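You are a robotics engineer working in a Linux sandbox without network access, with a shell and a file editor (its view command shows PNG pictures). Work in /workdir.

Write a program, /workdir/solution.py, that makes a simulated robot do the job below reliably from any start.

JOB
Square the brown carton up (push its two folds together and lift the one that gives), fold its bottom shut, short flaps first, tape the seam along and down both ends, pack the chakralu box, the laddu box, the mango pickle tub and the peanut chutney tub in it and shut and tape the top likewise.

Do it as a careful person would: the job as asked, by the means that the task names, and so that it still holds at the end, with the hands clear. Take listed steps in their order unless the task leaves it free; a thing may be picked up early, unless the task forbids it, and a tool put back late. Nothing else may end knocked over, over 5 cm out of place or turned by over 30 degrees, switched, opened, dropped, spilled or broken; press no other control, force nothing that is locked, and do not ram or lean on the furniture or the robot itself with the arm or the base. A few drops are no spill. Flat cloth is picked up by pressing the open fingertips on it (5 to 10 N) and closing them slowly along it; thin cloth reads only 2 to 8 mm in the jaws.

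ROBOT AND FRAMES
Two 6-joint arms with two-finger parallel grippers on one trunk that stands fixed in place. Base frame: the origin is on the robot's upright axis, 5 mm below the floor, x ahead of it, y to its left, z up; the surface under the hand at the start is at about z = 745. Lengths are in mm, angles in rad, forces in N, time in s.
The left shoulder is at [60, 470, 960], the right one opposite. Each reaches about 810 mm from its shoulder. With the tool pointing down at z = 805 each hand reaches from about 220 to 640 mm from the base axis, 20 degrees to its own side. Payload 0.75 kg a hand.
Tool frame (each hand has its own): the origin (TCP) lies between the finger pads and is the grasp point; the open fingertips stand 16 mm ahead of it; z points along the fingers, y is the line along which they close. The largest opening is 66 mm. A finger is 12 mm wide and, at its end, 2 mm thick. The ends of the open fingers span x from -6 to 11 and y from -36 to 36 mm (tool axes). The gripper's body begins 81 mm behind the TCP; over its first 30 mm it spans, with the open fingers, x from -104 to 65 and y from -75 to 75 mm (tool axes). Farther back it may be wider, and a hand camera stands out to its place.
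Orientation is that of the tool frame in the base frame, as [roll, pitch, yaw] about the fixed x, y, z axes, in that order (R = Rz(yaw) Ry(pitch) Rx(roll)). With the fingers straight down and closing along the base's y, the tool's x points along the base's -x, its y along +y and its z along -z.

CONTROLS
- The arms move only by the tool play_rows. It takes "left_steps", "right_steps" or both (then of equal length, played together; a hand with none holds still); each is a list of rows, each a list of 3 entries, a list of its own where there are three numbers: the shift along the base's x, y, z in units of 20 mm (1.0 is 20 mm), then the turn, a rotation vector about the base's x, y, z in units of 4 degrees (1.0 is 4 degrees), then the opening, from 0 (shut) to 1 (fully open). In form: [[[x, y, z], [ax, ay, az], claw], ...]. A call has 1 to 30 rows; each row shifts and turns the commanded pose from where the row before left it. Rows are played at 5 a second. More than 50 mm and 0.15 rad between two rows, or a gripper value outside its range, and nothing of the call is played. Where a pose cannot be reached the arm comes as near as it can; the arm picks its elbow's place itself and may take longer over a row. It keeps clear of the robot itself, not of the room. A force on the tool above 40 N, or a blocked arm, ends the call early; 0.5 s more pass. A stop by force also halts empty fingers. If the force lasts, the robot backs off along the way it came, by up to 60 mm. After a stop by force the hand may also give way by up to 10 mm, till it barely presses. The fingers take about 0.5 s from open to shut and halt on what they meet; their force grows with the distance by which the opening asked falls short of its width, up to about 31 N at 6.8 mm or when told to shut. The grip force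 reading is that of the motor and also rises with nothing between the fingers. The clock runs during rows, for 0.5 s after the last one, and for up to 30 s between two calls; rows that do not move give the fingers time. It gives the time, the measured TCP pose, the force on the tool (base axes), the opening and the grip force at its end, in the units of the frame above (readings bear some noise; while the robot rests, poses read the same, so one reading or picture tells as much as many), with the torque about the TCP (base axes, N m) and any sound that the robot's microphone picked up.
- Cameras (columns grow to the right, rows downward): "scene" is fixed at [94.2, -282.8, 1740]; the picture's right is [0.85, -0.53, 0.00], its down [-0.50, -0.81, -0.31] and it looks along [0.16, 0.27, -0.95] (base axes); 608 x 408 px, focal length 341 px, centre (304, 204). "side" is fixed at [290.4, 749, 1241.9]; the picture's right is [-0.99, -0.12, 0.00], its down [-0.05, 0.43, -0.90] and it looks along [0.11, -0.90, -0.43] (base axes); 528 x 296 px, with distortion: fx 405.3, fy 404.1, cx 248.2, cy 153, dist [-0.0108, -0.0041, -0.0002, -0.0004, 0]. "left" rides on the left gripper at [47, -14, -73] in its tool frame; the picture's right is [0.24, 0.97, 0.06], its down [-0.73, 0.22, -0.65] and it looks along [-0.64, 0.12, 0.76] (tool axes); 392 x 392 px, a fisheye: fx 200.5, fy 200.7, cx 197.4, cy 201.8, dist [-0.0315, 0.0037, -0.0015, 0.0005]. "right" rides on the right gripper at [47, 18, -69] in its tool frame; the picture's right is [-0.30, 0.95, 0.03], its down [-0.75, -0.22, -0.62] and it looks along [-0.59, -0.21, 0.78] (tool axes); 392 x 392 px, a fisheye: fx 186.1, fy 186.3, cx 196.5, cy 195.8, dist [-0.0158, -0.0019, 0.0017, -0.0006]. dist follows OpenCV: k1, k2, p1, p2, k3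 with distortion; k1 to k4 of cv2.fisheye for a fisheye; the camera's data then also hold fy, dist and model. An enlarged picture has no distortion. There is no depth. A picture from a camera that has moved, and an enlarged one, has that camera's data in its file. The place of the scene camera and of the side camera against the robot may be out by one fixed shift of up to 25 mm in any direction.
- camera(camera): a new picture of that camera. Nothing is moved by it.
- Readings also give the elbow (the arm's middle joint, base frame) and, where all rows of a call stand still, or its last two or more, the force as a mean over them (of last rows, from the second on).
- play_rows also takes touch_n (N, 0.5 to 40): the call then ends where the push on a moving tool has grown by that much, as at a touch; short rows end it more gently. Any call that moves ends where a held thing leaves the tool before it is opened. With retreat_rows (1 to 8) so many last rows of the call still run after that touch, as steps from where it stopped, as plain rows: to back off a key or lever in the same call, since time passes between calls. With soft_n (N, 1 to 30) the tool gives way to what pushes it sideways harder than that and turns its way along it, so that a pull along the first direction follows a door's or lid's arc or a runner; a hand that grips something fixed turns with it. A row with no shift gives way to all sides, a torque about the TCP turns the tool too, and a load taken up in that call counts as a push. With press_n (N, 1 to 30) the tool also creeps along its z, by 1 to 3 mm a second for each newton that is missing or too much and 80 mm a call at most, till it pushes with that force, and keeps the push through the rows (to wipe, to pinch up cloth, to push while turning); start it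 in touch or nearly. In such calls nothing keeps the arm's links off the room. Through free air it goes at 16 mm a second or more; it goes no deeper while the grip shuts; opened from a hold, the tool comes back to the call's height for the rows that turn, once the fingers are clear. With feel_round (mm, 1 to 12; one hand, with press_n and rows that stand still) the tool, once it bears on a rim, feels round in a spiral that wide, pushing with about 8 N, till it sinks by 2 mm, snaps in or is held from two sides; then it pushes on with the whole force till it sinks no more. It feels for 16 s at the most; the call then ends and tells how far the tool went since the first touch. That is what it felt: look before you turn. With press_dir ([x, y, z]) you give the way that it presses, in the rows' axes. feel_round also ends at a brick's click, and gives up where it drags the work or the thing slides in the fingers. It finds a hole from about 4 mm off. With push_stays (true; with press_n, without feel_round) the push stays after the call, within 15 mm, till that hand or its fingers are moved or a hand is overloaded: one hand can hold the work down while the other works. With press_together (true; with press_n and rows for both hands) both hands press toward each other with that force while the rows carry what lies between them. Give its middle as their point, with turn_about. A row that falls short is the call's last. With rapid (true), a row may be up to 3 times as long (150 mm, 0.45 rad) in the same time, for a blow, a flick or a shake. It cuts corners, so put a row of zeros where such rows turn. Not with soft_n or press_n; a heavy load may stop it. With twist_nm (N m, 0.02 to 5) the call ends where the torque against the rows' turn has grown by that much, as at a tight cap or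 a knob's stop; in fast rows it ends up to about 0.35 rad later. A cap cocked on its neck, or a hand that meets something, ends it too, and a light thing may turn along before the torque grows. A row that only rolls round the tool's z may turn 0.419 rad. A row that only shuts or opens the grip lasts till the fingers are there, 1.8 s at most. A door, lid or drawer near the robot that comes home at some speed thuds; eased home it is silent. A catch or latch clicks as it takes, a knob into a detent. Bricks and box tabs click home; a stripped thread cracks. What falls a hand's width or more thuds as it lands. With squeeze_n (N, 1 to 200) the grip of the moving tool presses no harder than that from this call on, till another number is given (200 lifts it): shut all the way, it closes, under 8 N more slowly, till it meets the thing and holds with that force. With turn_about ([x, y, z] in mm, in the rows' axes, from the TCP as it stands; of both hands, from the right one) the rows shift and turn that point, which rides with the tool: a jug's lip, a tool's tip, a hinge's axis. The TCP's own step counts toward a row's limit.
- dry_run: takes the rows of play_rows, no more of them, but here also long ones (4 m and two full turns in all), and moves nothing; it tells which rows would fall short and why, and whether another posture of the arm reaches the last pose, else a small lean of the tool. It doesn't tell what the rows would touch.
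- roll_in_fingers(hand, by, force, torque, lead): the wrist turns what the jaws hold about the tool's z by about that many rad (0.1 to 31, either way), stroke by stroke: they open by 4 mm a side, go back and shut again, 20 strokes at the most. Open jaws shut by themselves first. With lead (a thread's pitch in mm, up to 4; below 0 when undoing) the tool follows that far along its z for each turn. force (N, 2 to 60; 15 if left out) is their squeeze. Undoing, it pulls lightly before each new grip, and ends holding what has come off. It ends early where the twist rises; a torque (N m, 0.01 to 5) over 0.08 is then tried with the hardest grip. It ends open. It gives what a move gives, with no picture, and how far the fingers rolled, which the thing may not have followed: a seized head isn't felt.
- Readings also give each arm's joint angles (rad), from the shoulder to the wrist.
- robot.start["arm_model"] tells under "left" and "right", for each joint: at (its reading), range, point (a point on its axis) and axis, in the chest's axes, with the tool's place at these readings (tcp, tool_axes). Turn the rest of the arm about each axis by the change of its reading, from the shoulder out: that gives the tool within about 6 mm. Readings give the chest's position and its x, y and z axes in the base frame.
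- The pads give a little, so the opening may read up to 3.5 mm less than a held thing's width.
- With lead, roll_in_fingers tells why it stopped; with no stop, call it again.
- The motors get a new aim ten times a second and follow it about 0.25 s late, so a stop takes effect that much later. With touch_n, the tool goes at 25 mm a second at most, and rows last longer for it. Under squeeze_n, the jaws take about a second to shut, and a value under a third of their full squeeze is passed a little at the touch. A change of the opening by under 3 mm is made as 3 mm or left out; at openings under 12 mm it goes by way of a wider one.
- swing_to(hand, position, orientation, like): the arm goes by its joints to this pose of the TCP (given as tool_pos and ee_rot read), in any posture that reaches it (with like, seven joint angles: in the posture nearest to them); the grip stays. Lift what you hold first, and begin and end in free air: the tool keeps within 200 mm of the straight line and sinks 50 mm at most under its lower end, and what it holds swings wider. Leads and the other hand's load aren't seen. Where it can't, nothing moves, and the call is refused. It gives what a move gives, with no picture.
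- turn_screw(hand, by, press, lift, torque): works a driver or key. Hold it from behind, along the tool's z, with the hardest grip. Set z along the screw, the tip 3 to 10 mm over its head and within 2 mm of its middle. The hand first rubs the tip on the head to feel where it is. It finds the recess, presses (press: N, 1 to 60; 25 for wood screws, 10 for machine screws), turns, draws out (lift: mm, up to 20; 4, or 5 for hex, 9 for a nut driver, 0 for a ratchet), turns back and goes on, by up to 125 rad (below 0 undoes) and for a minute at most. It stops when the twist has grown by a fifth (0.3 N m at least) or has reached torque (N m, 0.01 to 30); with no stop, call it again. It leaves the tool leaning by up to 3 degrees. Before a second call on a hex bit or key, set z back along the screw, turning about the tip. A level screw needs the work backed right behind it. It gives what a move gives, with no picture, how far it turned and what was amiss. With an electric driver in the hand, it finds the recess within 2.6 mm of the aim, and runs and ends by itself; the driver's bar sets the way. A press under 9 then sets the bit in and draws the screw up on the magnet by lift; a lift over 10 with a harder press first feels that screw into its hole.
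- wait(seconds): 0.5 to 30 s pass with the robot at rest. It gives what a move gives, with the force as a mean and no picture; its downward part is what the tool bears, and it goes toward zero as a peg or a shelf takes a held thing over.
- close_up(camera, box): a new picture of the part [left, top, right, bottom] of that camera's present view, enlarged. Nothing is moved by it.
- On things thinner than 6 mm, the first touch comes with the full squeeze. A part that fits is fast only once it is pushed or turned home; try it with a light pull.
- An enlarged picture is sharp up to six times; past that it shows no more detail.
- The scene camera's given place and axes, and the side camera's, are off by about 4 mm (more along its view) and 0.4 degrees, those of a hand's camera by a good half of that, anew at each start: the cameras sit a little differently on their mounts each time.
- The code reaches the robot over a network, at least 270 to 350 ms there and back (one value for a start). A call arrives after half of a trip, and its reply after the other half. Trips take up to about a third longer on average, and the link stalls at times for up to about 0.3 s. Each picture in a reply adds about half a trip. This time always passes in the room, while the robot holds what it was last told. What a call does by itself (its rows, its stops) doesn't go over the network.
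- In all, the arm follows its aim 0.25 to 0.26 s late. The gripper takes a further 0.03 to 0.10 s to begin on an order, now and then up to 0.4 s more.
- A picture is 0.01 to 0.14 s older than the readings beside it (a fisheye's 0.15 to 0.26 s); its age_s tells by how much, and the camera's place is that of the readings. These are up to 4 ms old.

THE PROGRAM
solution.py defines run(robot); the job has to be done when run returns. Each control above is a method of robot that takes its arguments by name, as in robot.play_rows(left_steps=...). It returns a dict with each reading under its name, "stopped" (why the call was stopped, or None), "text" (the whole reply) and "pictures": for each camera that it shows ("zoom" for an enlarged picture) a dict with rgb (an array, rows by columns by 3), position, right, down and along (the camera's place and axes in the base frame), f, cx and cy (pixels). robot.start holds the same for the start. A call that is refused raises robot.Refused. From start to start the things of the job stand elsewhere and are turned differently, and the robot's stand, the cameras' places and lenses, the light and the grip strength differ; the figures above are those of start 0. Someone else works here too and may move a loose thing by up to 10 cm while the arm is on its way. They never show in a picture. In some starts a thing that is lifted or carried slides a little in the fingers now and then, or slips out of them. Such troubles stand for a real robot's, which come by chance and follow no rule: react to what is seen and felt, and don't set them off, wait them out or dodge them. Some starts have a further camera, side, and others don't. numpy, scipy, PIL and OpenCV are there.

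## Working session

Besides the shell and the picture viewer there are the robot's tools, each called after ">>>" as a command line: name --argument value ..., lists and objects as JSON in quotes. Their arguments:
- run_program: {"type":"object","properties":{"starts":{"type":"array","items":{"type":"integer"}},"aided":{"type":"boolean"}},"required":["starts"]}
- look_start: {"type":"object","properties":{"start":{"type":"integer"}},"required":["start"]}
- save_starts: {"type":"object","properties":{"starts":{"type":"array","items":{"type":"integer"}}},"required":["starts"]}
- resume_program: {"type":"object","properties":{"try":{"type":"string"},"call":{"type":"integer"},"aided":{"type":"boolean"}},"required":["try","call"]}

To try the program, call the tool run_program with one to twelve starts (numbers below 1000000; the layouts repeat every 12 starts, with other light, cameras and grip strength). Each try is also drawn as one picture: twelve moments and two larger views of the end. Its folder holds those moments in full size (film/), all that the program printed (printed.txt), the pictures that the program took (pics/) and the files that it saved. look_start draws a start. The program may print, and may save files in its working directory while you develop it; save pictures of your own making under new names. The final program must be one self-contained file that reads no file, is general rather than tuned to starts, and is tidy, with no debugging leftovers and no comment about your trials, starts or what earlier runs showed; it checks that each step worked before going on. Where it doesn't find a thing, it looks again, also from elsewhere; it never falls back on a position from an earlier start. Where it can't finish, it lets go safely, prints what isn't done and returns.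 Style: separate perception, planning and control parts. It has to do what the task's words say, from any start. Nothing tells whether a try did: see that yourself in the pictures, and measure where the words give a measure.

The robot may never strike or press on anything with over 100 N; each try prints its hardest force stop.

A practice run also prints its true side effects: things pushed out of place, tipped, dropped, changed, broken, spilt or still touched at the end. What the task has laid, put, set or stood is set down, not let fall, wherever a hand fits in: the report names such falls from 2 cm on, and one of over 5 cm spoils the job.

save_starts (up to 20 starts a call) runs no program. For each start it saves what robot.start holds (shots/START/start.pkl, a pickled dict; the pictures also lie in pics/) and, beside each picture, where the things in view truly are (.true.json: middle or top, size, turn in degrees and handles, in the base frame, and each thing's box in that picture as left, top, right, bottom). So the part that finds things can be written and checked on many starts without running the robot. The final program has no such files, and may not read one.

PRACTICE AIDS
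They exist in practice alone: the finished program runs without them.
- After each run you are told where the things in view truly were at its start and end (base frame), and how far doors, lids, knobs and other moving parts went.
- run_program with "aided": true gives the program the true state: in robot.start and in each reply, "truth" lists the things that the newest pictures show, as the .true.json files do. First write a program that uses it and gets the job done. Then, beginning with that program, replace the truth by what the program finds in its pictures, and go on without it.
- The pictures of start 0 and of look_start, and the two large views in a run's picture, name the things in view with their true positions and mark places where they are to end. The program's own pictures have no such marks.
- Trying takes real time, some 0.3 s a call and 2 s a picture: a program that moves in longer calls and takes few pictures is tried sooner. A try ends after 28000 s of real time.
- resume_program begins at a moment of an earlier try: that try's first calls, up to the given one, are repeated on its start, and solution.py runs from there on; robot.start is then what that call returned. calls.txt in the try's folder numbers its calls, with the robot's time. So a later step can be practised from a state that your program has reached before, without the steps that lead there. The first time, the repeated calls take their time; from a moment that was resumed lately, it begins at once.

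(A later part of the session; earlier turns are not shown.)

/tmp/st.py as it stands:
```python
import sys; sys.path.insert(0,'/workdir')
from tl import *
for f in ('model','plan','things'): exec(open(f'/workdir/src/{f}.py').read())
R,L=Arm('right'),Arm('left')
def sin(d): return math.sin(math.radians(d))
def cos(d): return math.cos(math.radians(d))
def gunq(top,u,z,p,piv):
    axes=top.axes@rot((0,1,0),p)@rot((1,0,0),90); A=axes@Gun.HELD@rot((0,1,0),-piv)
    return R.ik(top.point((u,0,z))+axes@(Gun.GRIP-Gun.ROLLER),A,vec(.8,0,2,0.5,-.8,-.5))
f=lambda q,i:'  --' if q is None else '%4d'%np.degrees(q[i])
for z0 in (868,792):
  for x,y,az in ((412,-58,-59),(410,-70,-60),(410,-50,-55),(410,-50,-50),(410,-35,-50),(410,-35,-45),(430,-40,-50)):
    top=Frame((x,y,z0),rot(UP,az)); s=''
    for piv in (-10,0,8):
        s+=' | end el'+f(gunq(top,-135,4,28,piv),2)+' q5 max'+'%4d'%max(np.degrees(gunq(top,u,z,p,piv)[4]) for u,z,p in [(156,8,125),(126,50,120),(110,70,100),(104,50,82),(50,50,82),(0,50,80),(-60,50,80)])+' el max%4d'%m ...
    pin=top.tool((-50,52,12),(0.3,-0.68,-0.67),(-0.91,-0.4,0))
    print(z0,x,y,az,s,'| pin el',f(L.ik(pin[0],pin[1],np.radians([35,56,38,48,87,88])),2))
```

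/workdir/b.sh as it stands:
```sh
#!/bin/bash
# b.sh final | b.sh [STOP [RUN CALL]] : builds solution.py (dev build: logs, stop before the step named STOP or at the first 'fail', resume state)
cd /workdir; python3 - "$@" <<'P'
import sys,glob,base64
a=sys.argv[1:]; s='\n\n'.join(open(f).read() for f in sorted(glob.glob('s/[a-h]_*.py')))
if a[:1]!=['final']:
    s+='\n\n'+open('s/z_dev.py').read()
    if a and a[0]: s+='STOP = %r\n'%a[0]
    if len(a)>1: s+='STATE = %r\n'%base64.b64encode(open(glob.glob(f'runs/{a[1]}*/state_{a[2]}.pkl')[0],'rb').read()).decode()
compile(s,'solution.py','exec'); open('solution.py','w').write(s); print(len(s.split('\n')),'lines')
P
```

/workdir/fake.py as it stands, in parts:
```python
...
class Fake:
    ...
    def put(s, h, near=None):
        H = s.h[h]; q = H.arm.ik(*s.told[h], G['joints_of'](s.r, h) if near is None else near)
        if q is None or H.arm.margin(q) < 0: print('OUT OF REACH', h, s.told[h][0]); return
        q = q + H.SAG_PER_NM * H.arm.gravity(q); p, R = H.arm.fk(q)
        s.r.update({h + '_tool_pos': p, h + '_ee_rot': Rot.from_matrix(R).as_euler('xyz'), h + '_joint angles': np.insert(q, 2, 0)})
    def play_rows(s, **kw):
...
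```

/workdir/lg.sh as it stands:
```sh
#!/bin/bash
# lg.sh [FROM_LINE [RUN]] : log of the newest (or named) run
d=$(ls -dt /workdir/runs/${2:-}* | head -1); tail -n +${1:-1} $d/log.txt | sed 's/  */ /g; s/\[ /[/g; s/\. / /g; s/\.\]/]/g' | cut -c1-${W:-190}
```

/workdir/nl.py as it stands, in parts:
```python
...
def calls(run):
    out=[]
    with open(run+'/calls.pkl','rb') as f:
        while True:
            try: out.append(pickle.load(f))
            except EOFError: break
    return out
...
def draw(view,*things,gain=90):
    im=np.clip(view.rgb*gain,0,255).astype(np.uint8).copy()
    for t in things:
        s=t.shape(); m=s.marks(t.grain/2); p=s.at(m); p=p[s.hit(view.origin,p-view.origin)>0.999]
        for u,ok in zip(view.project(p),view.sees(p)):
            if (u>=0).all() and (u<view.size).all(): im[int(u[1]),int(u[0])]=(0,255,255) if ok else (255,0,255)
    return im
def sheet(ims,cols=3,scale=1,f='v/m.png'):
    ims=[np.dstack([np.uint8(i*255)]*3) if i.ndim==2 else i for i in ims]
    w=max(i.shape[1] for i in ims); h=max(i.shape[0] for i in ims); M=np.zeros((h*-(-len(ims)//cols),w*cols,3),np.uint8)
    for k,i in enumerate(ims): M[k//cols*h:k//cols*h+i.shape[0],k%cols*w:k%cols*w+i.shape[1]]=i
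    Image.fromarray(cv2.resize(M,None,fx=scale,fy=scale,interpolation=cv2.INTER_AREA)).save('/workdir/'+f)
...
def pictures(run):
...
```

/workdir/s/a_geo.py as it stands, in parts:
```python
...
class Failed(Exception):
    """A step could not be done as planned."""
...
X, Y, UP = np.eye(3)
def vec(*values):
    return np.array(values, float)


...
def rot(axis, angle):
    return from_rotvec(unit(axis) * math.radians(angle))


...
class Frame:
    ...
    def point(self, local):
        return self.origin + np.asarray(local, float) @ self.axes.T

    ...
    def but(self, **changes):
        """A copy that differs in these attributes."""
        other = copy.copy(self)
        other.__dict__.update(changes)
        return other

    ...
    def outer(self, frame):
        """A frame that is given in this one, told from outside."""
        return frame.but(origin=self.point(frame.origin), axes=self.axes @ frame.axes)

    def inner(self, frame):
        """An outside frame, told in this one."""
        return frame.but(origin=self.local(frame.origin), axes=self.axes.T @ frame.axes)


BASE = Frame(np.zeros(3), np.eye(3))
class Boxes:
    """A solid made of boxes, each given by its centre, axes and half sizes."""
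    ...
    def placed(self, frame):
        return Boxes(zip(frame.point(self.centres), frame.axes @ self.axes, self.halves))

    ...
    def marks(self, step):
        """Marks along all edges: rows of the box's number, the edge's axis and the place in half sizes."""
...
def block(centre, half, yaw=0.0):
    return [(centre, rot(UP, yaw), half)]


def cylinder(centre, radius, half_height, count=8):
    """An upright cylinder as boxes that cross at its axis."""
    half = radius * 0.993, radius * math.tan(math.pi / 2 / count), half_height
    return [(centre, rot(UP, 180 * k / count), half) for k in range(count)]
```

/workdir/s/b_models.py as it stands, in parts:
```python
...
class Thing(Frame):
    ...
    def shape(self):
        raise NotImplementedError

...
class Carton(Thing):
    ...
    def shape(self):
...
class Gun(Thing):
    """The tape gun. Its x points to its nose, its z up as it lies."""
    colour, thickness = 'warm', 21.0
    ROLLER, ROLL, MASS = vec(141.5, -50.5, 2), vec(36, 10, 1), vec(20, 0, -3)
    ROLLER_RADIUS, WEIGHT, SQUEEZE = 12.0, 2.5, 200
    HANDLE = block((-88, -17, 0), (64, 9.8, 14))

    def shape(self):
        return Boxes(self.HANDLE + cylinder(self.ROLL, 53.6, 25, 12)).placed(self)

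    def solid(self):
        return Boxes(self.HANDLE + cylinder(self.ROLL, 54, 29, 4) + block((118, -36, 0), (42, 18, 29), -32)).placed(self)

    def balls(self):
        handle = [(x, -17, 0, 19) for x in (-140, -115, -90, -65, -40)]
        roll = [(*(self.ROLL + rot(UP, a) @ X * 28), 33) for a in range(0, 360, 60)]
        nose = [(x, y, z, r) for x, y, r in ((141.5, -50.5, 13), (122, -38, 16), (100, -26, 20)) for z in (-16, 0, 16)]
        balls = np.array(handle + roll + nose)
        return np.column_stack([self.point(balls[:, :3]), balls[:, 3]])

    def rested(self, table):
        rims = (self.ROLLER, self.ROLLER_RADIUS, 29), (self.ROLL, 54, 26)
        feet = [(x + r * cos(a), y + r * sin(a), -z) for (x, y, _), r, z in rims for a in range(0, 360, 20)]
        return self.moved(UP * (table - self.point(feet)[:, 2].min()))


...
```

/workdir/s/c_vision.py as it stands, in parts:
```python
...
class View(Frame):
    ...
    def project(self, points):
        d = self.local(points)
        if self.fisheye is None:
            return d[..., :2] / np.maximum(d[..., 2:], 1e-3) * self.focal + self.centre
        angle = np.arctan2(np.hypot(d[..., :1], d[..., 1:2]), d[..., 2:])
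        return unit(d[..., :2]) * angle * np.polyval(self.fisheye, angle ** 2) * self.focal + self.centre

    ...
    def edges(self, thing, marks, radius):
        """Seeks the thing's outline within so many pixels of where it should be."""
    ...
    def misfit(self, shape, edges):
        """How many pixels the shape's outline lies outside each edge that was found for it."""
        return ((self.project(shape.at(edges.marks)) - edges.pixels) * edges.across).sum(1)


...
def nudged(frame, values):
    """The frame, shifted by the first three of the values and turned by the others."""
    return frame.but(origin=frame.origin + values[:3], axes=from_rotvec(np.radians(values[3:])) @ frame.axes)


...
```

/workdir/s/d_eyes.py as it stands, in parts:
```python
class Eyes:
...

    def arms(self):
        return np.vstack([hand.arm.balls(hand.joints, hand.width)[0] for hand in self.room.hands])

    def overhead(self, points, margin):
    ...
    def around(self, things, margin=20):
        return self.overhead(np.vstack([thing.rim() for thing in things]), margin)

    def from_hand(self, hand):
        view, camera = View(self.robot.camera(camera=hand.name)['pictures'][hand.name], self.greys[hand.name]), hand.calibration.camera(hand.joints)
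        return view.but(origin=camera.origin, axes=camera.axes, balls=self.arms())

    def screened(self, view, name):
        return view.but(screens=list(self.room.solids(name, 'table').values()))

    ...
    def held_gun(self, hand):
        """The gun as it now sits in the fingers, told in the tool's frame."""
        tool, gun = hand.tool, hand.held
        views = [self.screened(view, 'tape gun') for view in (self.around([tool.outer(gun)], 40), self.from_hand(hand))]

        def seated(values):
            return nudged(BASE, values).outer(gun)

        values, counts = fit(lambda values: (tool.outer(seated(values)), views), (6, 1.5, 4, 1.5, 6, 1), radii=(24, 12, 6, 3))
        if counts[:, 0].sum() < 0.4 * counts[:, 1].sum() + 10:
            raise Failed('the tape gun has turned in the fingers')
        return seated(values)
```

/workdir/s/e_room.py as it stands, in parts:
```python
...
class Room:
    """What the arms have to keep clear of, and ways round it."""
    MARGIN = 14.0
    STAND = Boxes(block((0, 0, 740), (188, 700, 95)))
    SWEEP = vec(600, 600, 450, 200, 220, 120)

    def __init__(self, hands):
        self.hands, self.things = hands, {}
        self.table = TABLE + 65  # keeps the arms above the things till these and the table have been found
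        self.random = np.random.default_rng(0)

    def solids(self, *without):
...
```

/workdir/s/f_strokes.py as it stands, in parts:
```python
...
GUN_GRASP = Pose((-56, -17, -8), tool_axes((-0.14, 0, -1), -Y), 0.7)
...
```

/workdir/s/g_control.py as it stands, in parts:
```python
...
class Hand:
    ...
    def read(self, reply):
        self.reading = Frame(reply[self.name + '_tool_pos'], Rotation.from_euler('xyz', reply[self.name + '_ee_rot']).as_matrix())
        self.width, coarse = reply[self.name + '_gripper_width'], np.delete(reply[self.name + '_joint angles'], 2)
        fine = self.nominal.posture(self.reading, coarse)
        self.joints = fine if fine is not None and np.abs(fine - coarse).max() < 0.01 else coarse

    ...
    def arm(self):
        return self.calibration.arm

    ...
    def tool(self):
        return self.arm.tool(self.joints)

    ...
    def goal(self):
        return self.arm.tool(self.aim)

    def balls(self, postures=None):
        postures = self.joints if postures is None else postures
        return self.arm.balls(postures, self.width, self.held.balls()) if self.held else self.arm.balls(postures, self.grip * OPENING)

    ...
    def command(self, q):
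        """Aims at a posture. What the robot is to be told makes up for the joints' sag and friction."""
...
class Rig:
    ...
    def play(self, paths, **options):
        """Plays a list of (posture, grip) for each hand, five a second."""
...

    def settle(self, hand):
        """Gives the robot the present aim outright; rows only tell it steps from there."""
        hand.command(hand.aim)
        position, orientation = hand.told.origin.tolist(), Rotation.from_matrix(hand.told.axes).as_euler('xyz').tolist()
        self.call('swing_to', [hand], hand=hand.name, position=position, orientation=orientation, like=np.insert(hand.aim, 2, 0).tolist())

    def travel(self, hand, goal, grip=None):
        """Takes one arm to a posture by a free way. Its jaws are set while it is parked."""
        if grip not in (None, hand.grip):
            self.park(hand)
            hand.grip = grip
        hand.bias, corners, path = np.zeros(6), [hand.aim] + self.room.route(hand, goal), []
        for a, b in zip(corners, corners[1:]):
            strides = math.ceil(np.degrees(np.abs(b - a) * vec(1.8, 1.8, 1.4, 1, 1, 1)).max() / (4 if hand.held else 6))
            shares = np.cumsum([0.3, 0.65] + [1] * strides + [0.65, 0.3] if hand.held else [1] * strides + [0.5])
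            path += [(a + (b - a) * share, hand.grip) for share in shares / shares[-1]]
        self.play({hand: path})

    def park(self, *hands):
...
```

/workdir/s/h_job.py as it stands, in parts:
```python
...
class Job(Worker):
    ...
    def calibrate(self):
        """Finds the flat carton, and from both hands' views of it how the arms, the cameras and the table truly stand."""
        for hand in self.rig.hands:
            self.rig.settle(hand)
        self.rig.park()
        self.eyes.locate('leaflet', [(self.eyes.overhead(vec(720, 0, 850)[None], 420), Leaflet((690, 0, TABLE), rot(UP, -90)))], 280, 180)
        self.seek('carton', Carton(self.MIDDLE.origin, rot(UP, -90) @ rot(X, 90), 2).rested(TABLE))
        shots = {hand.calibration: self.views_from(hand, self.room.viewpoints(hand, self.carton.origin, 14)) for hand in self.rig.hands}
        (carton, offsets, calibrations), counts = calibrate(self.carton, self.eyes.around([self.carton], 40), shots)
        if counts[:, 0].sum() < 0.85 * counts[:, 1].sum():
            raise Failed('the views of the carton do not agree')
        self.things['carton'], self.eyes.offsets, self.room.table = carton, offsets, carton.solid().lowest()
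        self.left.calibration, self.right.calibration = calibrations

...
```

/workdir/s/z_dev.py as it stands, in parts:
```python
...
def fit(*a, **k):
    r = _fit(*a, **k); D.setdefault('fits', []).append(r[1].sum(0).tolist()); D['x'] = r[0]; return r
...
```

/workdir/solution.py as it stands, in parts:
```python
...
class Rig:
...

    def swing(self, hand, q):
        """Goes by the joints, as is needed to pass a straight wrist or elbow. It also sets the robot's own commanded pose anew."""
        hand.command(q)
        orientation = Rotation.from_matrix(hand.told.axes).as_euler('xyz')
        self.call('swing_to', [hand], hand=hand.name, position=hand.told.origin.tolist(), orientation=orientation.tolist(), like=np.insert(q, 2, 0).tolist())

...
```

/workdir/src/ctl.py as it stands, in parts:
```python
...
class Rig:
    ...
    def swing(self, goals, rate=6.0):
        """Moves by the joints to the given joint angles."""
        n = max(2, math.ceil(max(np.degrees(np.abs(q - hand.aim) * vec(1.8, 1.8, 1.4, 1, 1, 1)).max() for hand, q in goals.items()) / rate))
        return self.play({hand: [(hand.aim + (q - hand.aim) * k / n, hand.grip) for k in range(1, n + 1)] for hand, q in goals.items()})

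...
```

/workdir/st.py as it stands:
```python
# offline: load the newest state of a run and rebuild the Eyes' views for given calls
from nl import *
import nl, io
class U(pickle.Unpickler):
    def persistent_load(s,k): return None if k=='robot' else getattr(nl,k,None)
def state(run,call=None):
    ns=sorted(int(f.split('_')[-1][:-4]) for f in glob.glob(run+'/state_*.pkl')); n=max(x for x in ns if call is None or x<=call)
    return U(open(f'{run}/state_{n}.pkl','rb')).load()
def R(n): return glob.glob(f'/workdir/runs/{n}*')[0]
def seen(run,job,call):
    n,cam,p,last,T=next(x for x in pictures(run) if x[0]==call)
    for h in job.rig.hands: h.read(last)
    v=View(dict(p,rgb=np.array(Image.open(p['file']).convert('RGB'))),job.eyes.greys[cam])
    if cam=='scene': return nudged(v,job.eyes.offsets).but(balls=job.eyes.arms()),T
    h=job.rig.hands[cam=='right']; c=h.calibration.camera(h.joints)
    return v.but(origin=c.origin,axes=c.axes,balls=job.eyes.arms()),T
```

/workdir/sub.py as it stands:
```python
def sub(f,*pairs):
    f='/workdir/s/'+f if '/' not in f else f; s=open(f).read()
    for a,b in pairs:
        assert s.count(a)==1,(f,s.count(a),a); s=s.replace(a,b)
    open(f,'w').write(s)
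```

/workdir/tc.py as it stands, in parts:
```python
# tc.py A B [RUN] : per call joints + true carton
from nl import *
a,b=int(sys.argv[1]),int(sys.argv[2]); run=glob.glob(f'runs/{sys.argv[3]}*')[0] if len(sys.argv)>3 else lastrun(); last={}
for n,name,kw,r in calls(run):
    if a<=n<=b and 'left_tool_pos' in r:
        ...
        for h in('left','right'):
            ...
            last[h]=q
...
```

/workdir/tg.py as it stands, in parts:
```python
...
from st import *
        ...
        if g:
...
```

```bash
cd /workdir && python3 tc.py 321 324 | cut -c1-120; python3 tg.py 287 292; cat > t1.py <<'P'
from st import *
run=R('080'); job,_,conv=state(run); vs=[seen(run,job,n)[0] for n in(293,295)]
sheet([draw(v,*job.things.values()) for v in vs],2,0.9)
P
python3 t1.py
```

```text
321 play_ l 14 [-8, -23, 134, -49, 8, -69] [447, 549, 1062] F10 w66 r 0 [7, 31, 111, -28, -59, 69] [619, -318, 965] F1 w
322 play_ l 14 [-20, -38, 137, -21, 48, -31] [293, 612, 1026] F9 w66 | c [409, -58, 868] -54 0 sk 90 
323 play_ l 11 [-30, -49, 140, 0, 80, 0] [187, 543, 1003] F9 w66 | c [409, -58, 868] -54 0 sk 90 
324 play_ l 8 [-27, -70, 151, 23, 97, 4] [129, 417, 982] F8 w66 | c [409, -58, 868] -54 0 sk 90 
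287 play_ 14 [  35   42  102  -68  110 -145] [ 427. -429.  911.] up [-0.35, 0.93, 0.05] w20.0 32.9 pivot 1 spin 1 [-34.  -4.  -7.] 
288 play_ 24 [  -7   -4  108  -79   81 -160] [ 384. -704. 1151.] up [0.16, 0.96, -0.23] w20.0 33.1 pivot 2 spin 1 [-35.  -5.  -5.] 
289 play_ 24 [ 17  -5  92 -74  54 -91] [ 536. -486. 1247.] up [0.96, -0.22, -0.18] w20.0 32.5 pivot 3 spin 0 [-39.   2.  -4.] 
290 play_ 24 [ 38   4  82 -62  18  -9] [ 540. -154. 1268.] up [-0.35, -0.94, -0.06] w20.0 32.9 pivot 1 spin 1 [-31.   1.  -6.] 
291 play_ 23 [  7  31 111 -28 -59  69] [ 620. -319.  975.] up [-0.6, 0.79, 0.09] w20.0 33.0 pivot 2 spin 1 [-34.  -5.  -8.] 
```

View /workdir/v/m.png

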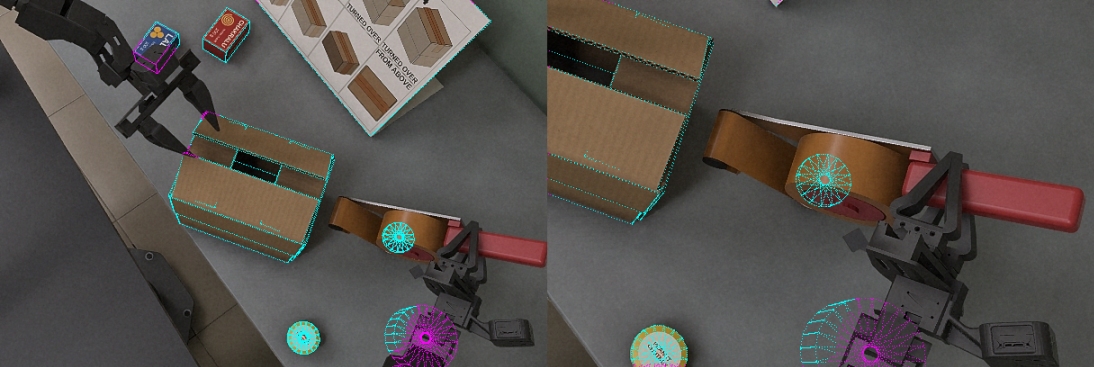

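```bash
cd /workdir && python3 - <<'P'
from sub import sub
sub('e_room.py',("STAND = Boxes(block((0, 0, 740), (188, 700, 95)))","STAND = Boxes(block((0, 0, 740), (188, 700, 95)) + block((60, 470, 900), (60, 60, 100)) + block((60, -470, 900), (60, 60, 100)))"))
sub('d_eyes.py',("""    def arms(self):
        return np.vstack([hand.arm.balls(hand.joints, hand.width)[0] for hand in self.room.hands])
""","""    def arms(self, laden=True):
        return np.vstack([hand.arm.balls(hand.joints, hand.width, hand.held.balls() + (0, 0, 0, 14) if laden and hand.held else ())[0]
                          for hand in self.room.hands])
"""),
("""        views = [self.screened(view, 'tape gun') for view in (self.around([tool.outer(gun)], 40), self.from_hand(hand))]
""","""        views = [view.but(balls=self.arms(laden=False)) for view in (self.around([tool.outer(gun)], 40), self.from_hand(hand))]
"""))
P
./b.sh fail 078 259
```

```text
1839 lines
```

>>> resume_program --try "078_start11" --call 259 --aided true

```text
start 11: the program ran to its end; ended at 774 s after 38 calls; force stops 0; side effects: parcel back bottom is still touched; parcel front bottom is still touched; parcel gun is still touched; picture: runs/081_start11/film.png
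truly, at the start (base frame, mm): brown carton middle [446.0, 51.0, 744.0], turned -79.0 degrees; chakralu box middle [569.0, 262.0, 762.0], turned -157.0 degrees; brown carton inside top [402.0, 43.0, 820.0], turned -79.0 degrees; laddu box middle [435.0, 315.0, 760.0], turned -155.0 degrees; mango pickle tub middle [531.0, -264.0, 761.0], turned -56.0 degrees; peanut chutney tub middle [350.0, -313.0, 761.0], turned -83.0 degrees; brown carton back bottom flap middle [386.0, -113.0, 753.0], turned to 0.0 degrees (shut 90.0, open 0.0); brown carton back wall middle [474.0, -96.0, 753.0], turned to 178.0 degrees (shut 90.0, open 0.0); brown carton left bottom flap middle [356.0, 70.0, 750.0], turned to 0.0 degrees (shut 90.0, open 0.0); brown carton front bottom flap middle [359.0, 35.0, 744.0], turned to 0.0 degrees (shut 90.0, open 0.0); brown carton left wall middle [440.0, 85.0, 750.0], turned to 2.0 degrees (shut 90.0, open 0.0); brown carton back top flap middle [561.0, -80.0, 753.0], turned to 0.0 degrees (shut 90.0, open 0.0); brown carton left top flap middle [523.0, 101.0, 750.0], turned to 0.0 degrees (shut 90.0, open 0.0); brown carton front top flap middle [533.0, 67.0, 744.0], turned to 0.0 degrees (shut 90.0, open 0.0); red tape gun middle [482.0, -432.0, 771.0], turned -3.0 degrees
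truly, at the end (base frame, mm): brown carton middle [348.0, -103.0, 868.0], turned -54.0 degrees; chakralu box middle [569.0, 262.0, 762.0], turned -157.0 degrees; brown carton inside top [410.0, -58.0, 913.0], turned -54.0 degrees; laddu box middle [435.0, 315.0, 760.0], turned -155.0 degrees; mango pickle tub middle [595.0, -264.0, 761.0], turned -56.0 degrees; peanut chutney tub middle [350.0, -313.0, 761.0], turned -83.0 degrees; brown carton left bottom flap middle [367.0, 2.0, 915.0], turned to 90.0 degrees (shut 90.0, open 0.0); brown carton left wall middle [345.0, 33.0, 868.0], turned to 89.9 degrees (shut 90.0, open 0.0); red tape gun middle [587.0, -297.0, 920.0], turned 124.0 degrees; brown carton back bottom flap middle [441.0, -35.0, 919.0], turned to 90.3 degrees (shut 90.0, open 0.0); brown carton front bottom flap middle [379.0, -81.0, 919.0], turned to 90.3 degrees (shut 90.0, open 0.0); brown carton back wall middle [472.0, -13.0, 868.0], turned to 90.1 degrees (shut 90.0, open 0.0); brown carton right bottom flap middle [453.0, -118.0, 915.0], turned to 90.0 degrees (shut 90.0, open 0.0); brown carton left top flap middle [345.0, 33.0, 783.0], turned to 0.0 degrees (shut 90.0, open 0.0); brown carton back top flap middle [472.0, -14.0, 779.0], turned to 1.4 degrees (shut 90.0, open 0.0); brown carton front top flap middle [348.0, -103.0, 779.0], turned to 1.2 degrees (shut 90.0, open 0.0)
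truly, parts that move: brown carton back bottom flap turns from 90 (shut) to 0 (open) degrees: 0 at the start, 0 to 90.3 on the way, 90.3 at the end; brown carton back wall turns from 90 (shut) to 0 (open) degrees: 178 at the start, 90.1 to 178 on the way, 90.1 at the end; brown carton left bottom flap turns from 90 (shut) to 0 (open) degrees: 0 at the start, 0 to 90 on the way, 90 at the end; brown carton front bottom flap turns from 90 (shut) to 0 (open) degrees: 0 at the start, 0 to 90.3 on the way, 90.3 at the end; brown carton left wall turns from 90 (shut) to 0 (open) degrees: 2 at the start, 2 to 89.9 on the way, 89.9 at the end; brown carton back top flap turns from 90 (shut) to 0 (open) degrees: 0 at the start, 0 to 1.9 on the way, 1.4 at the end; brown carton left top flap turns from 90 (shut) to 0 (open) degrees: 0 at the start, 0 to 0 on the way, 0 at the end; brown carton front top flap turns from 90 (shut) to 0 (open) degrees: 0 at the start, 0 to 1.2 on the way, 1.2 at the end
Trying to tape the bottom: the tape gun has turned in the fingers.
```

```bash
cd /workdir && ./lg.sh 14
```

```text
#287 lift r [-0.9 0.8 -1.1] F17 w20
#293 at ['right end', 'first half', 'second half'] r 0.35 l 0.26
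#294 hold l [11.7 -0.5 47.7] F28 w33 | c [410 -58 868] -54 0 tip 0 sk 90 [90, 90, 90, 90]
#295 see carton [414.2 -57.6 868.8] -54.1 roll 0 skew 90 | err [4.2 0.4 0.7] 0.1 roll 0 tip 0 skew 90 [[90, 90, 90, 90], [1, -1, 1, 0]] [129, 170] r25
#297 held gun [2.6 1.6 -4.3 -2 -1.6 0.5] [[73, 159]]
#297 !! FAILED <run_path>.Failed: the tape gun has turned in the fingers
#297 == end t 772.2 wall 85
```

```bash
cd /workdir && cat > t1.py <<'P'
from st import *
run=R('081'); job,_,conv=state(run); vs=[seen(run,job,n)[0] for n in(296,297)]
g=job.right.tool.outer(nudged(BASE,vec(2.6,1.6,-4.3,-2,-1.6,0.5)).outer(GUN_GRASP.inner(Gun(BASE.origin,BASE.axes))))
ims=[draw(v,g) for v in vs]
for im,v in zip(ims,vs):
    for z in(-25,25):
        for u in v.project(g.point([Gun.ROLLER+rot(UP,a)@X*12+UP*z for a in range(0,360,20)])):
            if (u>=0).all() and (u<v.size).all(): im[int(u[1]),int(u[0])]=(0,255,0)
    e=v.edges(g,g.shape().marks(5),3); print(e.sought,len(e.marks),(np.abs(v.misfit(g.shape(),e))<2).sum())
sheet(ims,2,1.6)
P
python3 t1.py
```

```text
110 76 49
55 25 22
```

View /workdir/v/m.png

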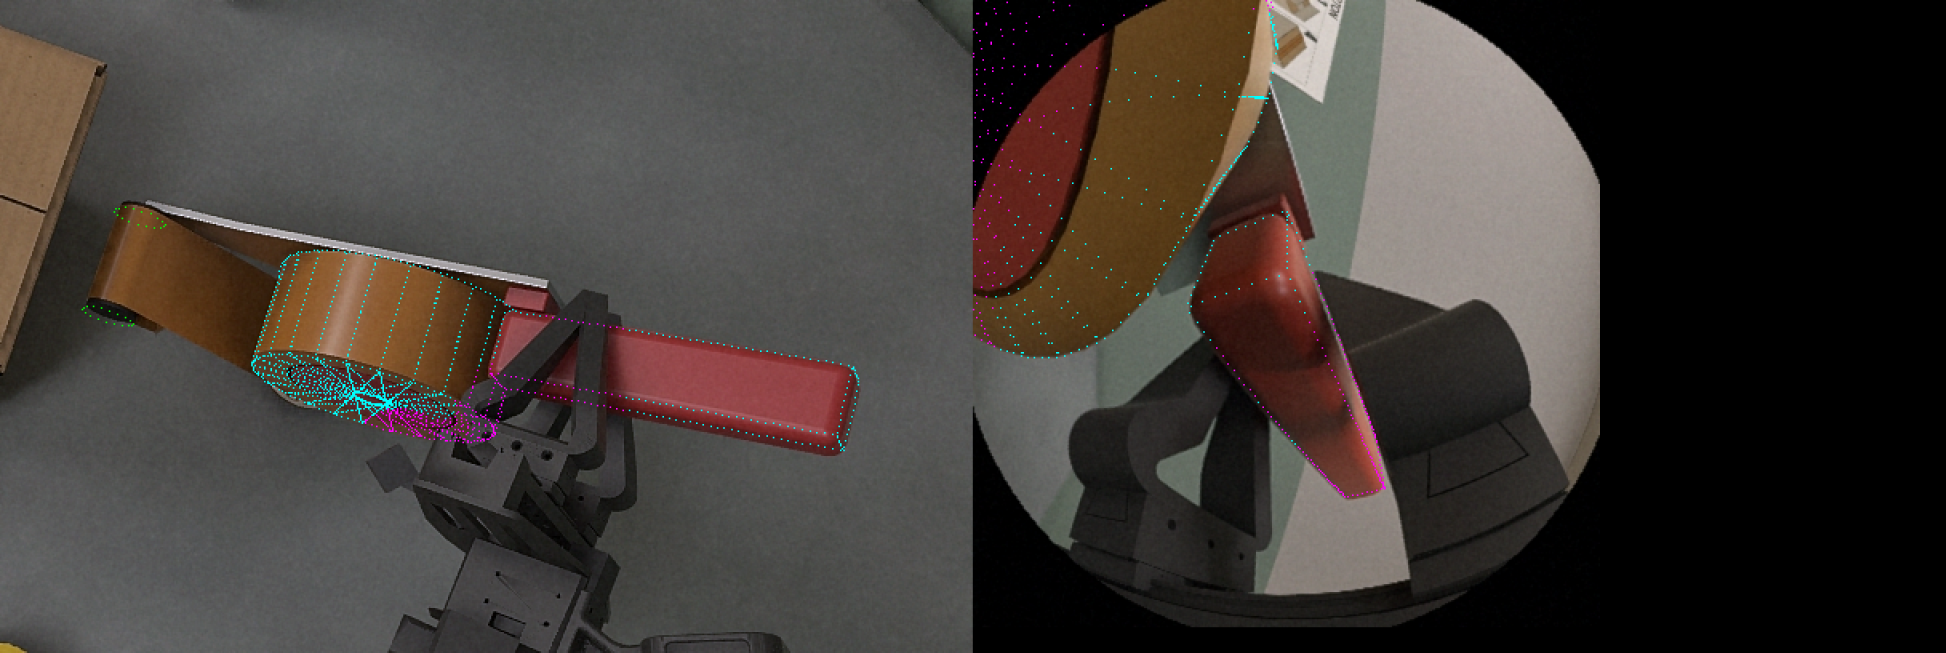

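```bash
cd /workdir && python3 - <<'P'
from sub import sub
sub('b_models.py',("""    HANDLE = block((-88, -17, 0), (64, 9.8, 14))

    def shape(self):
        return Boxes(self.HANDLE + cylinder(self.ROLL, 53.6, 25, 12)).placed(self)
""","""    HANDLE, TAPE = block((-88, -17, 0), (64, 9.8, 14)), block((109, -14, 1), (55, 0.5, 24), -62.4)

    def shape(self):
        tape = self.TAPE if abs(self.axes[2, 2]) < 0.5 else []  # seen edge-on while the gun lies
        return Boxes(self.HANDLE + tape + cylinder(self.ROLL, 53.6, 25, 12)).placed(self)
"""))
s=open('s/d_eyes.py').read(); a=s.index('        def seated(values)')
s=s[:a]+'''        for pivot in (0, 12, -12, 24, -24, 36, -36, 48, -48):
            def seated(values):
                return nudged(BASE, values + (0, 0, 0, 0, pivot, 0)).outer(gun)

            values, counts = fit(lambda values: (tool.outer(seated(values)), views), (6, 1.5, 4, 1.5, 6, 1), radii=(24, 12, 6, 3))
            if (counts[:, 0] > 0.3 * counts[:, 1]).all():
                return seated(values)
        raise Failed('the tape gun was not seen in the fingers')
'''
s=s.replace("self.from_hand(hand))]\n\n","self.from_hand(hand))]\n")
open('s/d_eyes.py','w').write(s)
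P
cat > t1.py <<'P'
from st import *
import nl
ims=[]; f0=nl.fit
def f(*a,**k):
    r=f0(*a,**k); print(r[0],r[1].tolist()); return r
nl.fit=f
for rn,ns in(('081',(296,297)),('078',(300,301))):
    run=R(rn); job,_,conv=state(run); vs=[seen(run,job,n)[0] for n in ns]; T=seen(run,job,ns[0])[1]; h=job.right; h.held=GUN_GRASP.inner(Gun(BASE.origin,BASE.axes))
    job.eyes.around=lambda *a:vs[0]; job.eyes.from_hand=lambda *a:vs[1]
    g=h.tool.outer(job.eyes.held_gun(h)); t=T['red tape gun']; print('err',g.origin-t['centre'],g.point((-93.7,-17.7,0))-t['handles'][0])
    ims+=[draw(v,g) for v in vs]
sheet(ims,2,0.9)
P
python3 t1.py
```

```text
[ 2.5  1.2 -3.9 -1.  -1.9  0.6] [[66, 130], [22, 59]]
err [3.9 2.3 5.3] [3.2 2.7 5.9]
[-7.7  0.5  2.   0.3 -6.8 -0.2] [[4, 133], [23, 71]]
[ 7.2  1.1 -0.7  1.2 -1.1  0.6] [[3, 131], [4, 18]]
[11.7 -0.7  9.4 -4.1 -4.4  1.2] [[13, 154], [31, 66]]
[-0.5 -0.1 -3.   0.4  1.1  0.1] [[4, 146], [0, 0]]
[ 7.9 -0.4 -4.5 -6.1 -5.2  0.3] [[166, 244], [29, 65]]
err [4.5 1.7 4.8] [4.4 2.5 5.9]
```

View /workdir/v/m.png

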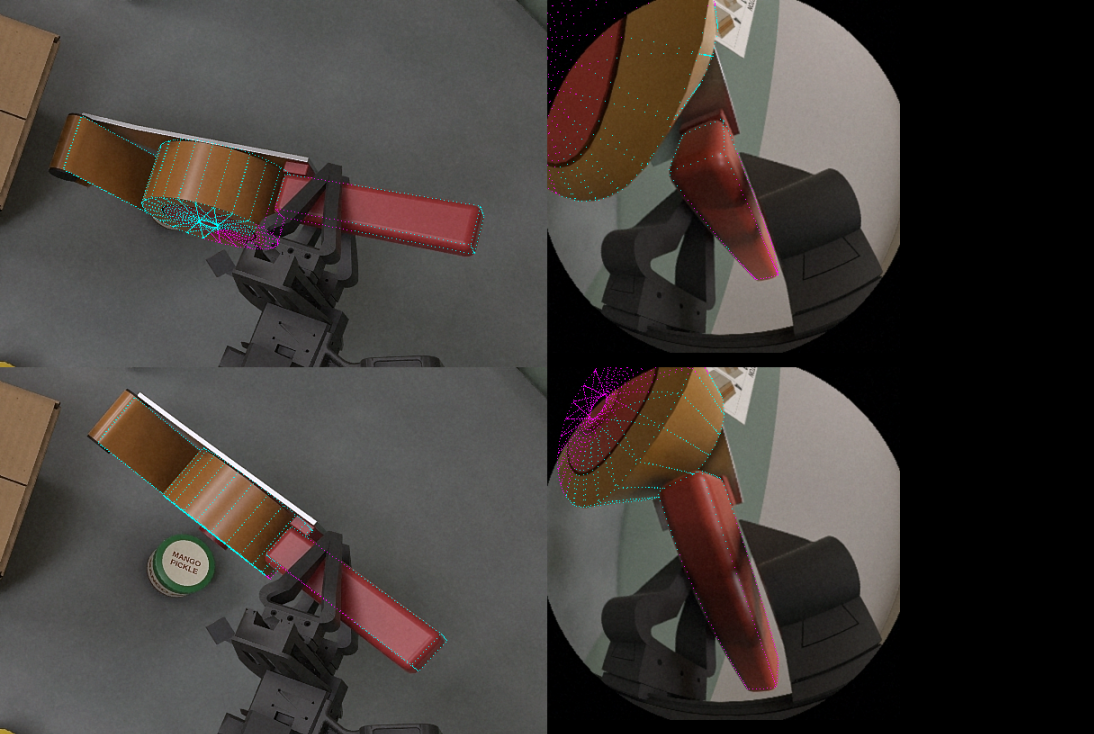

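```bash
cd /workdir && ./b.sh fail 078 259
```

```text
1840 lines
```

>>> resume_program --try "078_start11" --call 259 --aided true

```text
start 11: the program ran to its end; ended at 1101 s after 125 calls; force stops 0; side effects: none; picture: runs/082_start11/film.png
truly, at the start (base frame, mm): brown carton middle [446.0, 51.0, 744.0], turned -79.0 degrees; chakralu box middle [569.0, 262.0, 762.0], turned -157.0 degrees; brown carton inside top [402.0, 43.0, 820.0], turned -79.0 degrees; laddu box middle [435.0, 315.0, 760.0], turned -155.0 degrees; mango pickle tub middle [531.0, -264.0, 761.0], turned -56.0 degrees; peanut chutney tub middle [350.0, -313.0, 761.0], turned -83.0 degrees; brown carton back bottom flap middle [386.0, -113.0, 753.0], turned to 0.0 degrees (shut 90.0, open 0.0); brown carton back wall middle [474.0, -96.0, 753.0], turned to 178.0 degrees (shut 90.0, open 0.0); brown carton left bottom flap middle [356.0, 70.0, 750.0], turned to 0.0 degrees (shut 90.0, open 0.0); brown carton front bottom flap middle [359.0, 35.0, 744.0], turned to 0.0 degrees (shut 90.0, open 0.0); brown carton left wall middle [440.0, 85.0, 750.0], turned to 2.0 degrees (shut 90.0, open 0.0); brown carton back top flap middle [561.0, -80.0, 753.0], turned to 0.0 degrees (shut 90.0, open 0.0); brown carton left top flap middle [523.0, 101.0, 750.0], turned to 0.0 degrees (shut 90.0, open 0.0); brown carton front top flap middle [533.0, 67.0, 744.0], turned to 0.0 degrees (shut 90.0, open 0.0); red tape gun middle [482.0, -432.0, 771.0], turned -3.0 degrees
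truly, at the end (base frame, mm): brown carton middle [424.0, -27.0, 897.0], turned -71.0 degrees; chakralu box middle [569.0, 262.0, 762.0], turned -157.0 degrees; brown carton inside top [466.0, -12.0, 820.0], turned -71.0 degrees; laddu box middle [435.0, 315.0, 760.0], turned -155.0 degrees; mango pickle tub middle [595.0, -264.0, 761.0], turned -56.0 degrees; peanut chutney tub middle [350.0, -313.0, 761.0], turned -83.0 degrees; red tape gun middle [488.0, -426.0, 771.0], turned -18.0 degrees
truly, parts that move: brown carton back bottom flap turns from 90 (shut) to 0 (open) degrees: 0 at the start, 0 to 90.4 on the way, 90.3 at the end; brown carton back wall turns from 90 (shut) to 0 (open) degrees: 178 at the start, 90.2 to 178 on the way, 90.2 at the end; brown carton left bottom flap turns from 90 (shut) to 0 (open) degrees: 0 at the start, 0 to 90.4 on the way, 90 at the end; brown carton front bottom flap turns from 90 (shut) to 0 (open) degrees: 0 at the start, 0 to 90.4 on the way, 90.2 at the end; brown carton left wall turns from 90 (shut) to 0 (open) degrees: 2 at the start, 2 to 89.8 on the way, 89.8 at the end; brown carton back top flap turns from 90 (shut) to 0 (open) degrees: 0 at the start, -0.3 to 1.9 on the way, 0.5 at the end; brown carton left top flap turns from 90 (shut) to 0 (open) degrees: 0 at the start, 0 to 0 on the way, -0 at the end; brown carton front top flap turns from 90 (shut) to 0 (open) degrees: 0 at the start, 0 to 2.9 on the way, 1.3 at the end
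Trying to turn the carton over: an arm did not get where it was sent.
```

```bash
cd /workdir && ./lg.sh 15
```

```text
#293 at ['right end', 'first half', 'second half'] r 0.35 l 0.26
#294 hold l [11.1 -1.7 47.7] F28 w33 | c [409 -58 868] -54 0 tip 0 sk 90 [90, 90, 90, 90]
#295 see carton [413.4 -57.7 868.8] -53.8 roll 0 skew 90 | err [4.1 0.6 0.7] 0.0 roll 0 tip 0 skew 90 [[90, 90, 90, 90], [1, -1, 1, 0]] [128, 171] r25
#297 held gun [2.7 1.5 -4.3 -0.5 10 0.3] [[81, 192], [84, 192], [85, 187]]
#297 roller err [0.4 6.2 4.6]
#298 play_rows heard: rip, rip
#298 right end r [-4.8 3.2 9.4] F11 w20 roller [119.4 -2 57.1] | c [409 -58 868] -54 0 tip 0 sk 90 [90, 90, 90, 90]
#302 play_rows heard: rip
#303 play_rows heard: rip, rip, rip
#303 first half r [0.9 2.5 1 ] F10 w20 roller [49.9 -1 63.7] | c [409 -58 868] -54 0 tip 0 sk 90 [90, 90, 90, 90]
#305 give way l [10.7 -2.1 45.8] F32 w0 | c [409 -58 868] -54 0 tip 0 sk 90 [90, 90, 90, 90]
#306 play_rows heard: rip, rip, rip
#307 play_rows heard: rip, rip, rip
#307 second half r [-4.5 0.8 -7.8] F8 w20 roller [-123.7 -6.7 56.9] | c [409 -58 868] -54 0 tip 0 sk 90 [90, 90, 90, 90]
#310 left end r [-5.4 -1.1 22.7] F19 w20 roller [-119.9 -4.5 58.1] | c [407 -59 868] -54 0 tip -0 sk 90 [90, 90, 90, 90]
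#312 play_rows heard: snap
#312 cut r [-1.2 1.8 3.8] F11 w20 roller [-149 -5.6 144 ] | c [408 -59 868] -54 0 tip 0 sk 90 [90, 90, 90, 90]
#313 leave l [-0.6 2.5 0.9] F7 w0 | c [408 -59 868] -54 0 tip 0 sk 90 [90, 90, 90, 90]
#321 at ['right end', 'first half', 'second half'] r 0.35 l 0.24
#322 hold l [10.8 -0.3 47.7] F28 w33 | c [408 -59 868] -54 0 tip 0 sk 90 [90, 90, 90, 90]
#323 see carton [411.9 -58.8 868.8] -53.5 roll 0 skew 90 | err [4.1 0.3 0.7] 0.2 roll 0 tip 0 skew 90 [[90, 90, 90, 90], [2, -1, 0, 0]] [124, 170] r25
#325 held gun [1.5 -3.1 0.2 -0.2 13.3 -1.3] [[89, 181], [86, 188], [90, 181]]
#325 roller err [3.3 6.7 -3.8]
#326 play_rows heard: rip
#327 play_rows heard: rip
#327 right end r [-10.8 6.6 8.7] F13 w20 roller [114.5 -4.6 60.3] | c [408 -59 868] -53 0 tip 0 sk 90 [90, 90, 90, 90]
#331 play_rows heard: rip
#332 play_rows heard: rip, rip, rip
#332 first half r [0.1 1.7 -0.1] F10 w20 roller [39.8 -2.5 63.7] | c [408 -59 868] -53 0 tip 0 sk 90 [90, 90, 90, 90]
#334 give way l [10.4 -2 45.7] F32 w0 | c [408 -58 868] -53 0 tip 0 sk 90 [90, 90, 90, 90]
#335 play_rows heard: rip, rip, rip
#336 play_rows heard: rip, rip
#336 second half r [-3.3 1.5 -13.9] F14 w20 roller [-128.1 -10 52.5] | c [408 -58 868] -53 0 tip 0 sk 90 [90, 90, 90, 90]
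#339 play_rows heard: rip, rip
#339 left end r [7.3 5 -3.1] F5 w20 roller [-129.4 -5.4 4.1] | c [408 -58 868] -53 0 tip 0 sk 90 [90, 90, 90, 90]
#341 play_rows heard: snap
#341 cut r [-0.7 1.8 4.3] F11 w20 roller [-159.7 -1.9 144.2] | c [408 -58 868] -53 0 tip 0 sk 90 [90, 90, 90, 90]
#342 leave l [-0.8 2.7 0.5] F7 w0 | c [408 -58 868] -53 0 tip 0 sk 90 [90, 90, 90, 90]
#354 ready r [0.4 -0.4 1.1] F6 w46
#357 see tape [495.1 -427.1 771.3] -17.5 | err [7.1 -1.1 0.3] 0.5 tilt 0 [151, 173] r40
#358 see carton [412.8 -57.8 868.8] -53.4 roll 0 skew 90 [141, 184] r40
#359 taped True
#365 taped True
#369 taped True
#369 == turn the carton over t 1049.5 wall 374 cpu 8
#374 at ['press', 'carry', 'leave'] r 0.24 l 0.35
#375 press r [8.8 -11 2.3] F24 w66 l [-2 3.1 -1.6] F27 w66 | c [411 -63 868] -53 180 tip 0 sk 90 [-1, 0, 1, 0]
#377 carry r [12.5 -13.3 1.5] F14 w66 l [5 7 0.7] F18 w66 | c [429 -29 822] -70 -92 tip -0 sk 90 [90, 90, 90, 90]
#378 leave r [1.4 -0 2.8] F13 w66 l [1.2 0.2 0.7] F12 w66 | c [424 -27 820] -71 90 tip 0 sk 90 [-1, 0, 1, 0]
#379 see carton [429.5 -27.2 820.9] -71.2 roll 90 skew 90 | err [5.4 -0.2 0.6] 0.1 roll 90 tip 0 skew 90 [[-1, 0, 1, 0], [90, 90, 90, 90]] [159, 178] r40
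#384 play_rows right hand out of reach, approached as far as the arm can: row 16 (row 16: the arm can't take that pose from this posture; short by 26.0 mm and 0.122 rad)
#384 !! FAILED <run_path>.Failed: an arm did not get where it was sent
#384 == end t 1101.2 wall 410
```

```bash
cd /workdir && cat > pv.py <<'P'
# pv.py RUN scale cols calls... : sheet of the program's pictures (d suffix: draw things of the latest state)
from st import *
run=R(sys.argv[1]); P={p[0]:p for p in pictures(run)}
sheet([np.array(Image.open(P[int(n)][2]['file']).convert('RGB')) for n in sys.argv[4:]],int(sys.argv[3]),float(sys.argv[2]))
P
python3 pv.py 082 1 3 359 365 369; python3 tc.py 378 384 | cut -c1-130
```

```text
378 play_ l 5 [38, 40, 130, -21, -80, 97] [392, 122, 850] F12 w66 r 5 [14, 56, 83, 94, 88, -50] [490, -160, 856] F13 w66 | c [424,
380 play_ r 17 [-9, 1, 113, 45, 84, -24] [381, -379, 1003] F11 w66 | c [424, -27, 820] -71 -90 sk 90 
381 play_ r 16 [-30, -50, 139, 0, 80, -1] [186, -541, 1004] F8 w66 | c [424, -27, 820] -71 -90 sk 90 
382 play_ l 15 [2, -7, 135, -11, 4, 47] [465, 458, 945] F11 w66 r 0 [-30, -50, 140, 0, 80, -1] [185, -541, 1004] F8 w66 
383 play_ l 14 [-30, -50, 140, 0, 80, -1] [186, 544, 1002] F8 w66 
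384 play_ l 0 [-31, -50, 140, 0, 80, -1] [186, 543, 1002] F6 w66 r 16 [-9, -2, 119, -24, 1, -46] [547, -551, 1033] F8 w66 Traceback (most recent call last):
  File "/workdir/pv.py", line 4, in <module>
    sheet([np.array(Image.open(P[int(n)][2]['file']).convert('RGB')) for n in sys.argv[4:]],int(sys.argv[3]),float(sys.argv[2]))
                               ~^^^^^^^^
KeyError: 365
```

View /workdir/v/m.png

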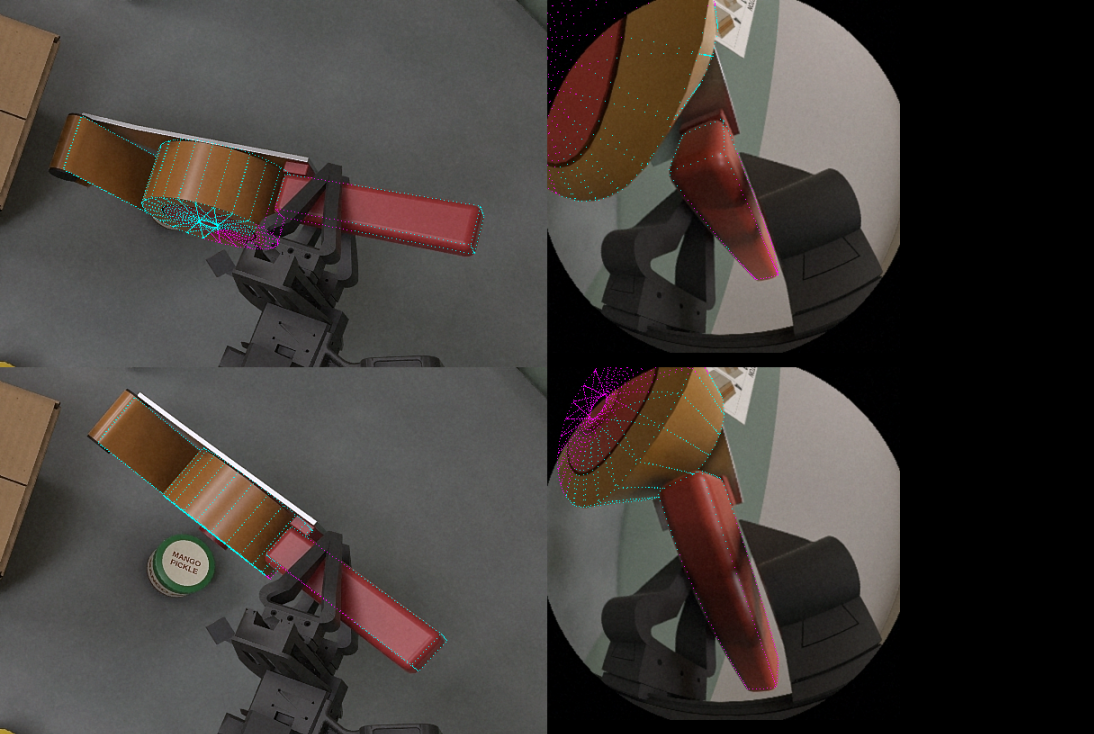

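```bash
cd /workdir
python3 - <<'P'
from sub import sub
sub('g_control.py',("""            path += [(a + (b - a) * share, hand.grip) for share in shares / shares[-1]]
        self.play({hand: path})
""","""            path += [a + (b - a) * share for share in shares / shares[-1]]
        for bend, part in itertools.groupby(path, lambda q: math.copysign(1, q[4])):
            part = [np.r_[q[:4], bend * max(abs(q[4]), 0.05), q[5]] for q in part]
            if bend * hand.aim[4] < 0:
                self.swing(hand, np.r_[hand.aim[:4], bend * 0.05, hand.aim[5]])
            last = [] if bend * goal[4] > 0 and np.allclose(part[-1], goal) else [np.r_[part[-1][:4], bend * 0.05, part[-1][5]]]
            self.play({hand: [(q, hand.grip) for q in part + last]})
"""),
('''    def settle(self, hand):
        """Gives the robot the present aim outright; rows only tell it steps from there."""
        hand.command(hand.aim)
''','''    def swing(self, hand, q):
        """Goes by the joints, as is needed to pass a straight wrist. It also sets the robot's own commanded pose anew."""
        hand.command(q)
'''),("np.insert(hand.aim, 2, 0)","np.insert(q, 2, 0)"))
sub('h_job.py',("self.rig.settle(hand)","self.rig.swing(hand, hand.aim)"))
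P
python3 - <<'P'
from st import *
print([p[:2] for p in pictures(R('082')) if p[0]>355])
P
python3 pv.py 082 1 3 359 363 368
```

```text
[(357, 'scene'), (358, 'scene'), (359, 'scene'), (363, 'left'), (368, 'right'), (374, 'scene'), (379, 'scene')]
```

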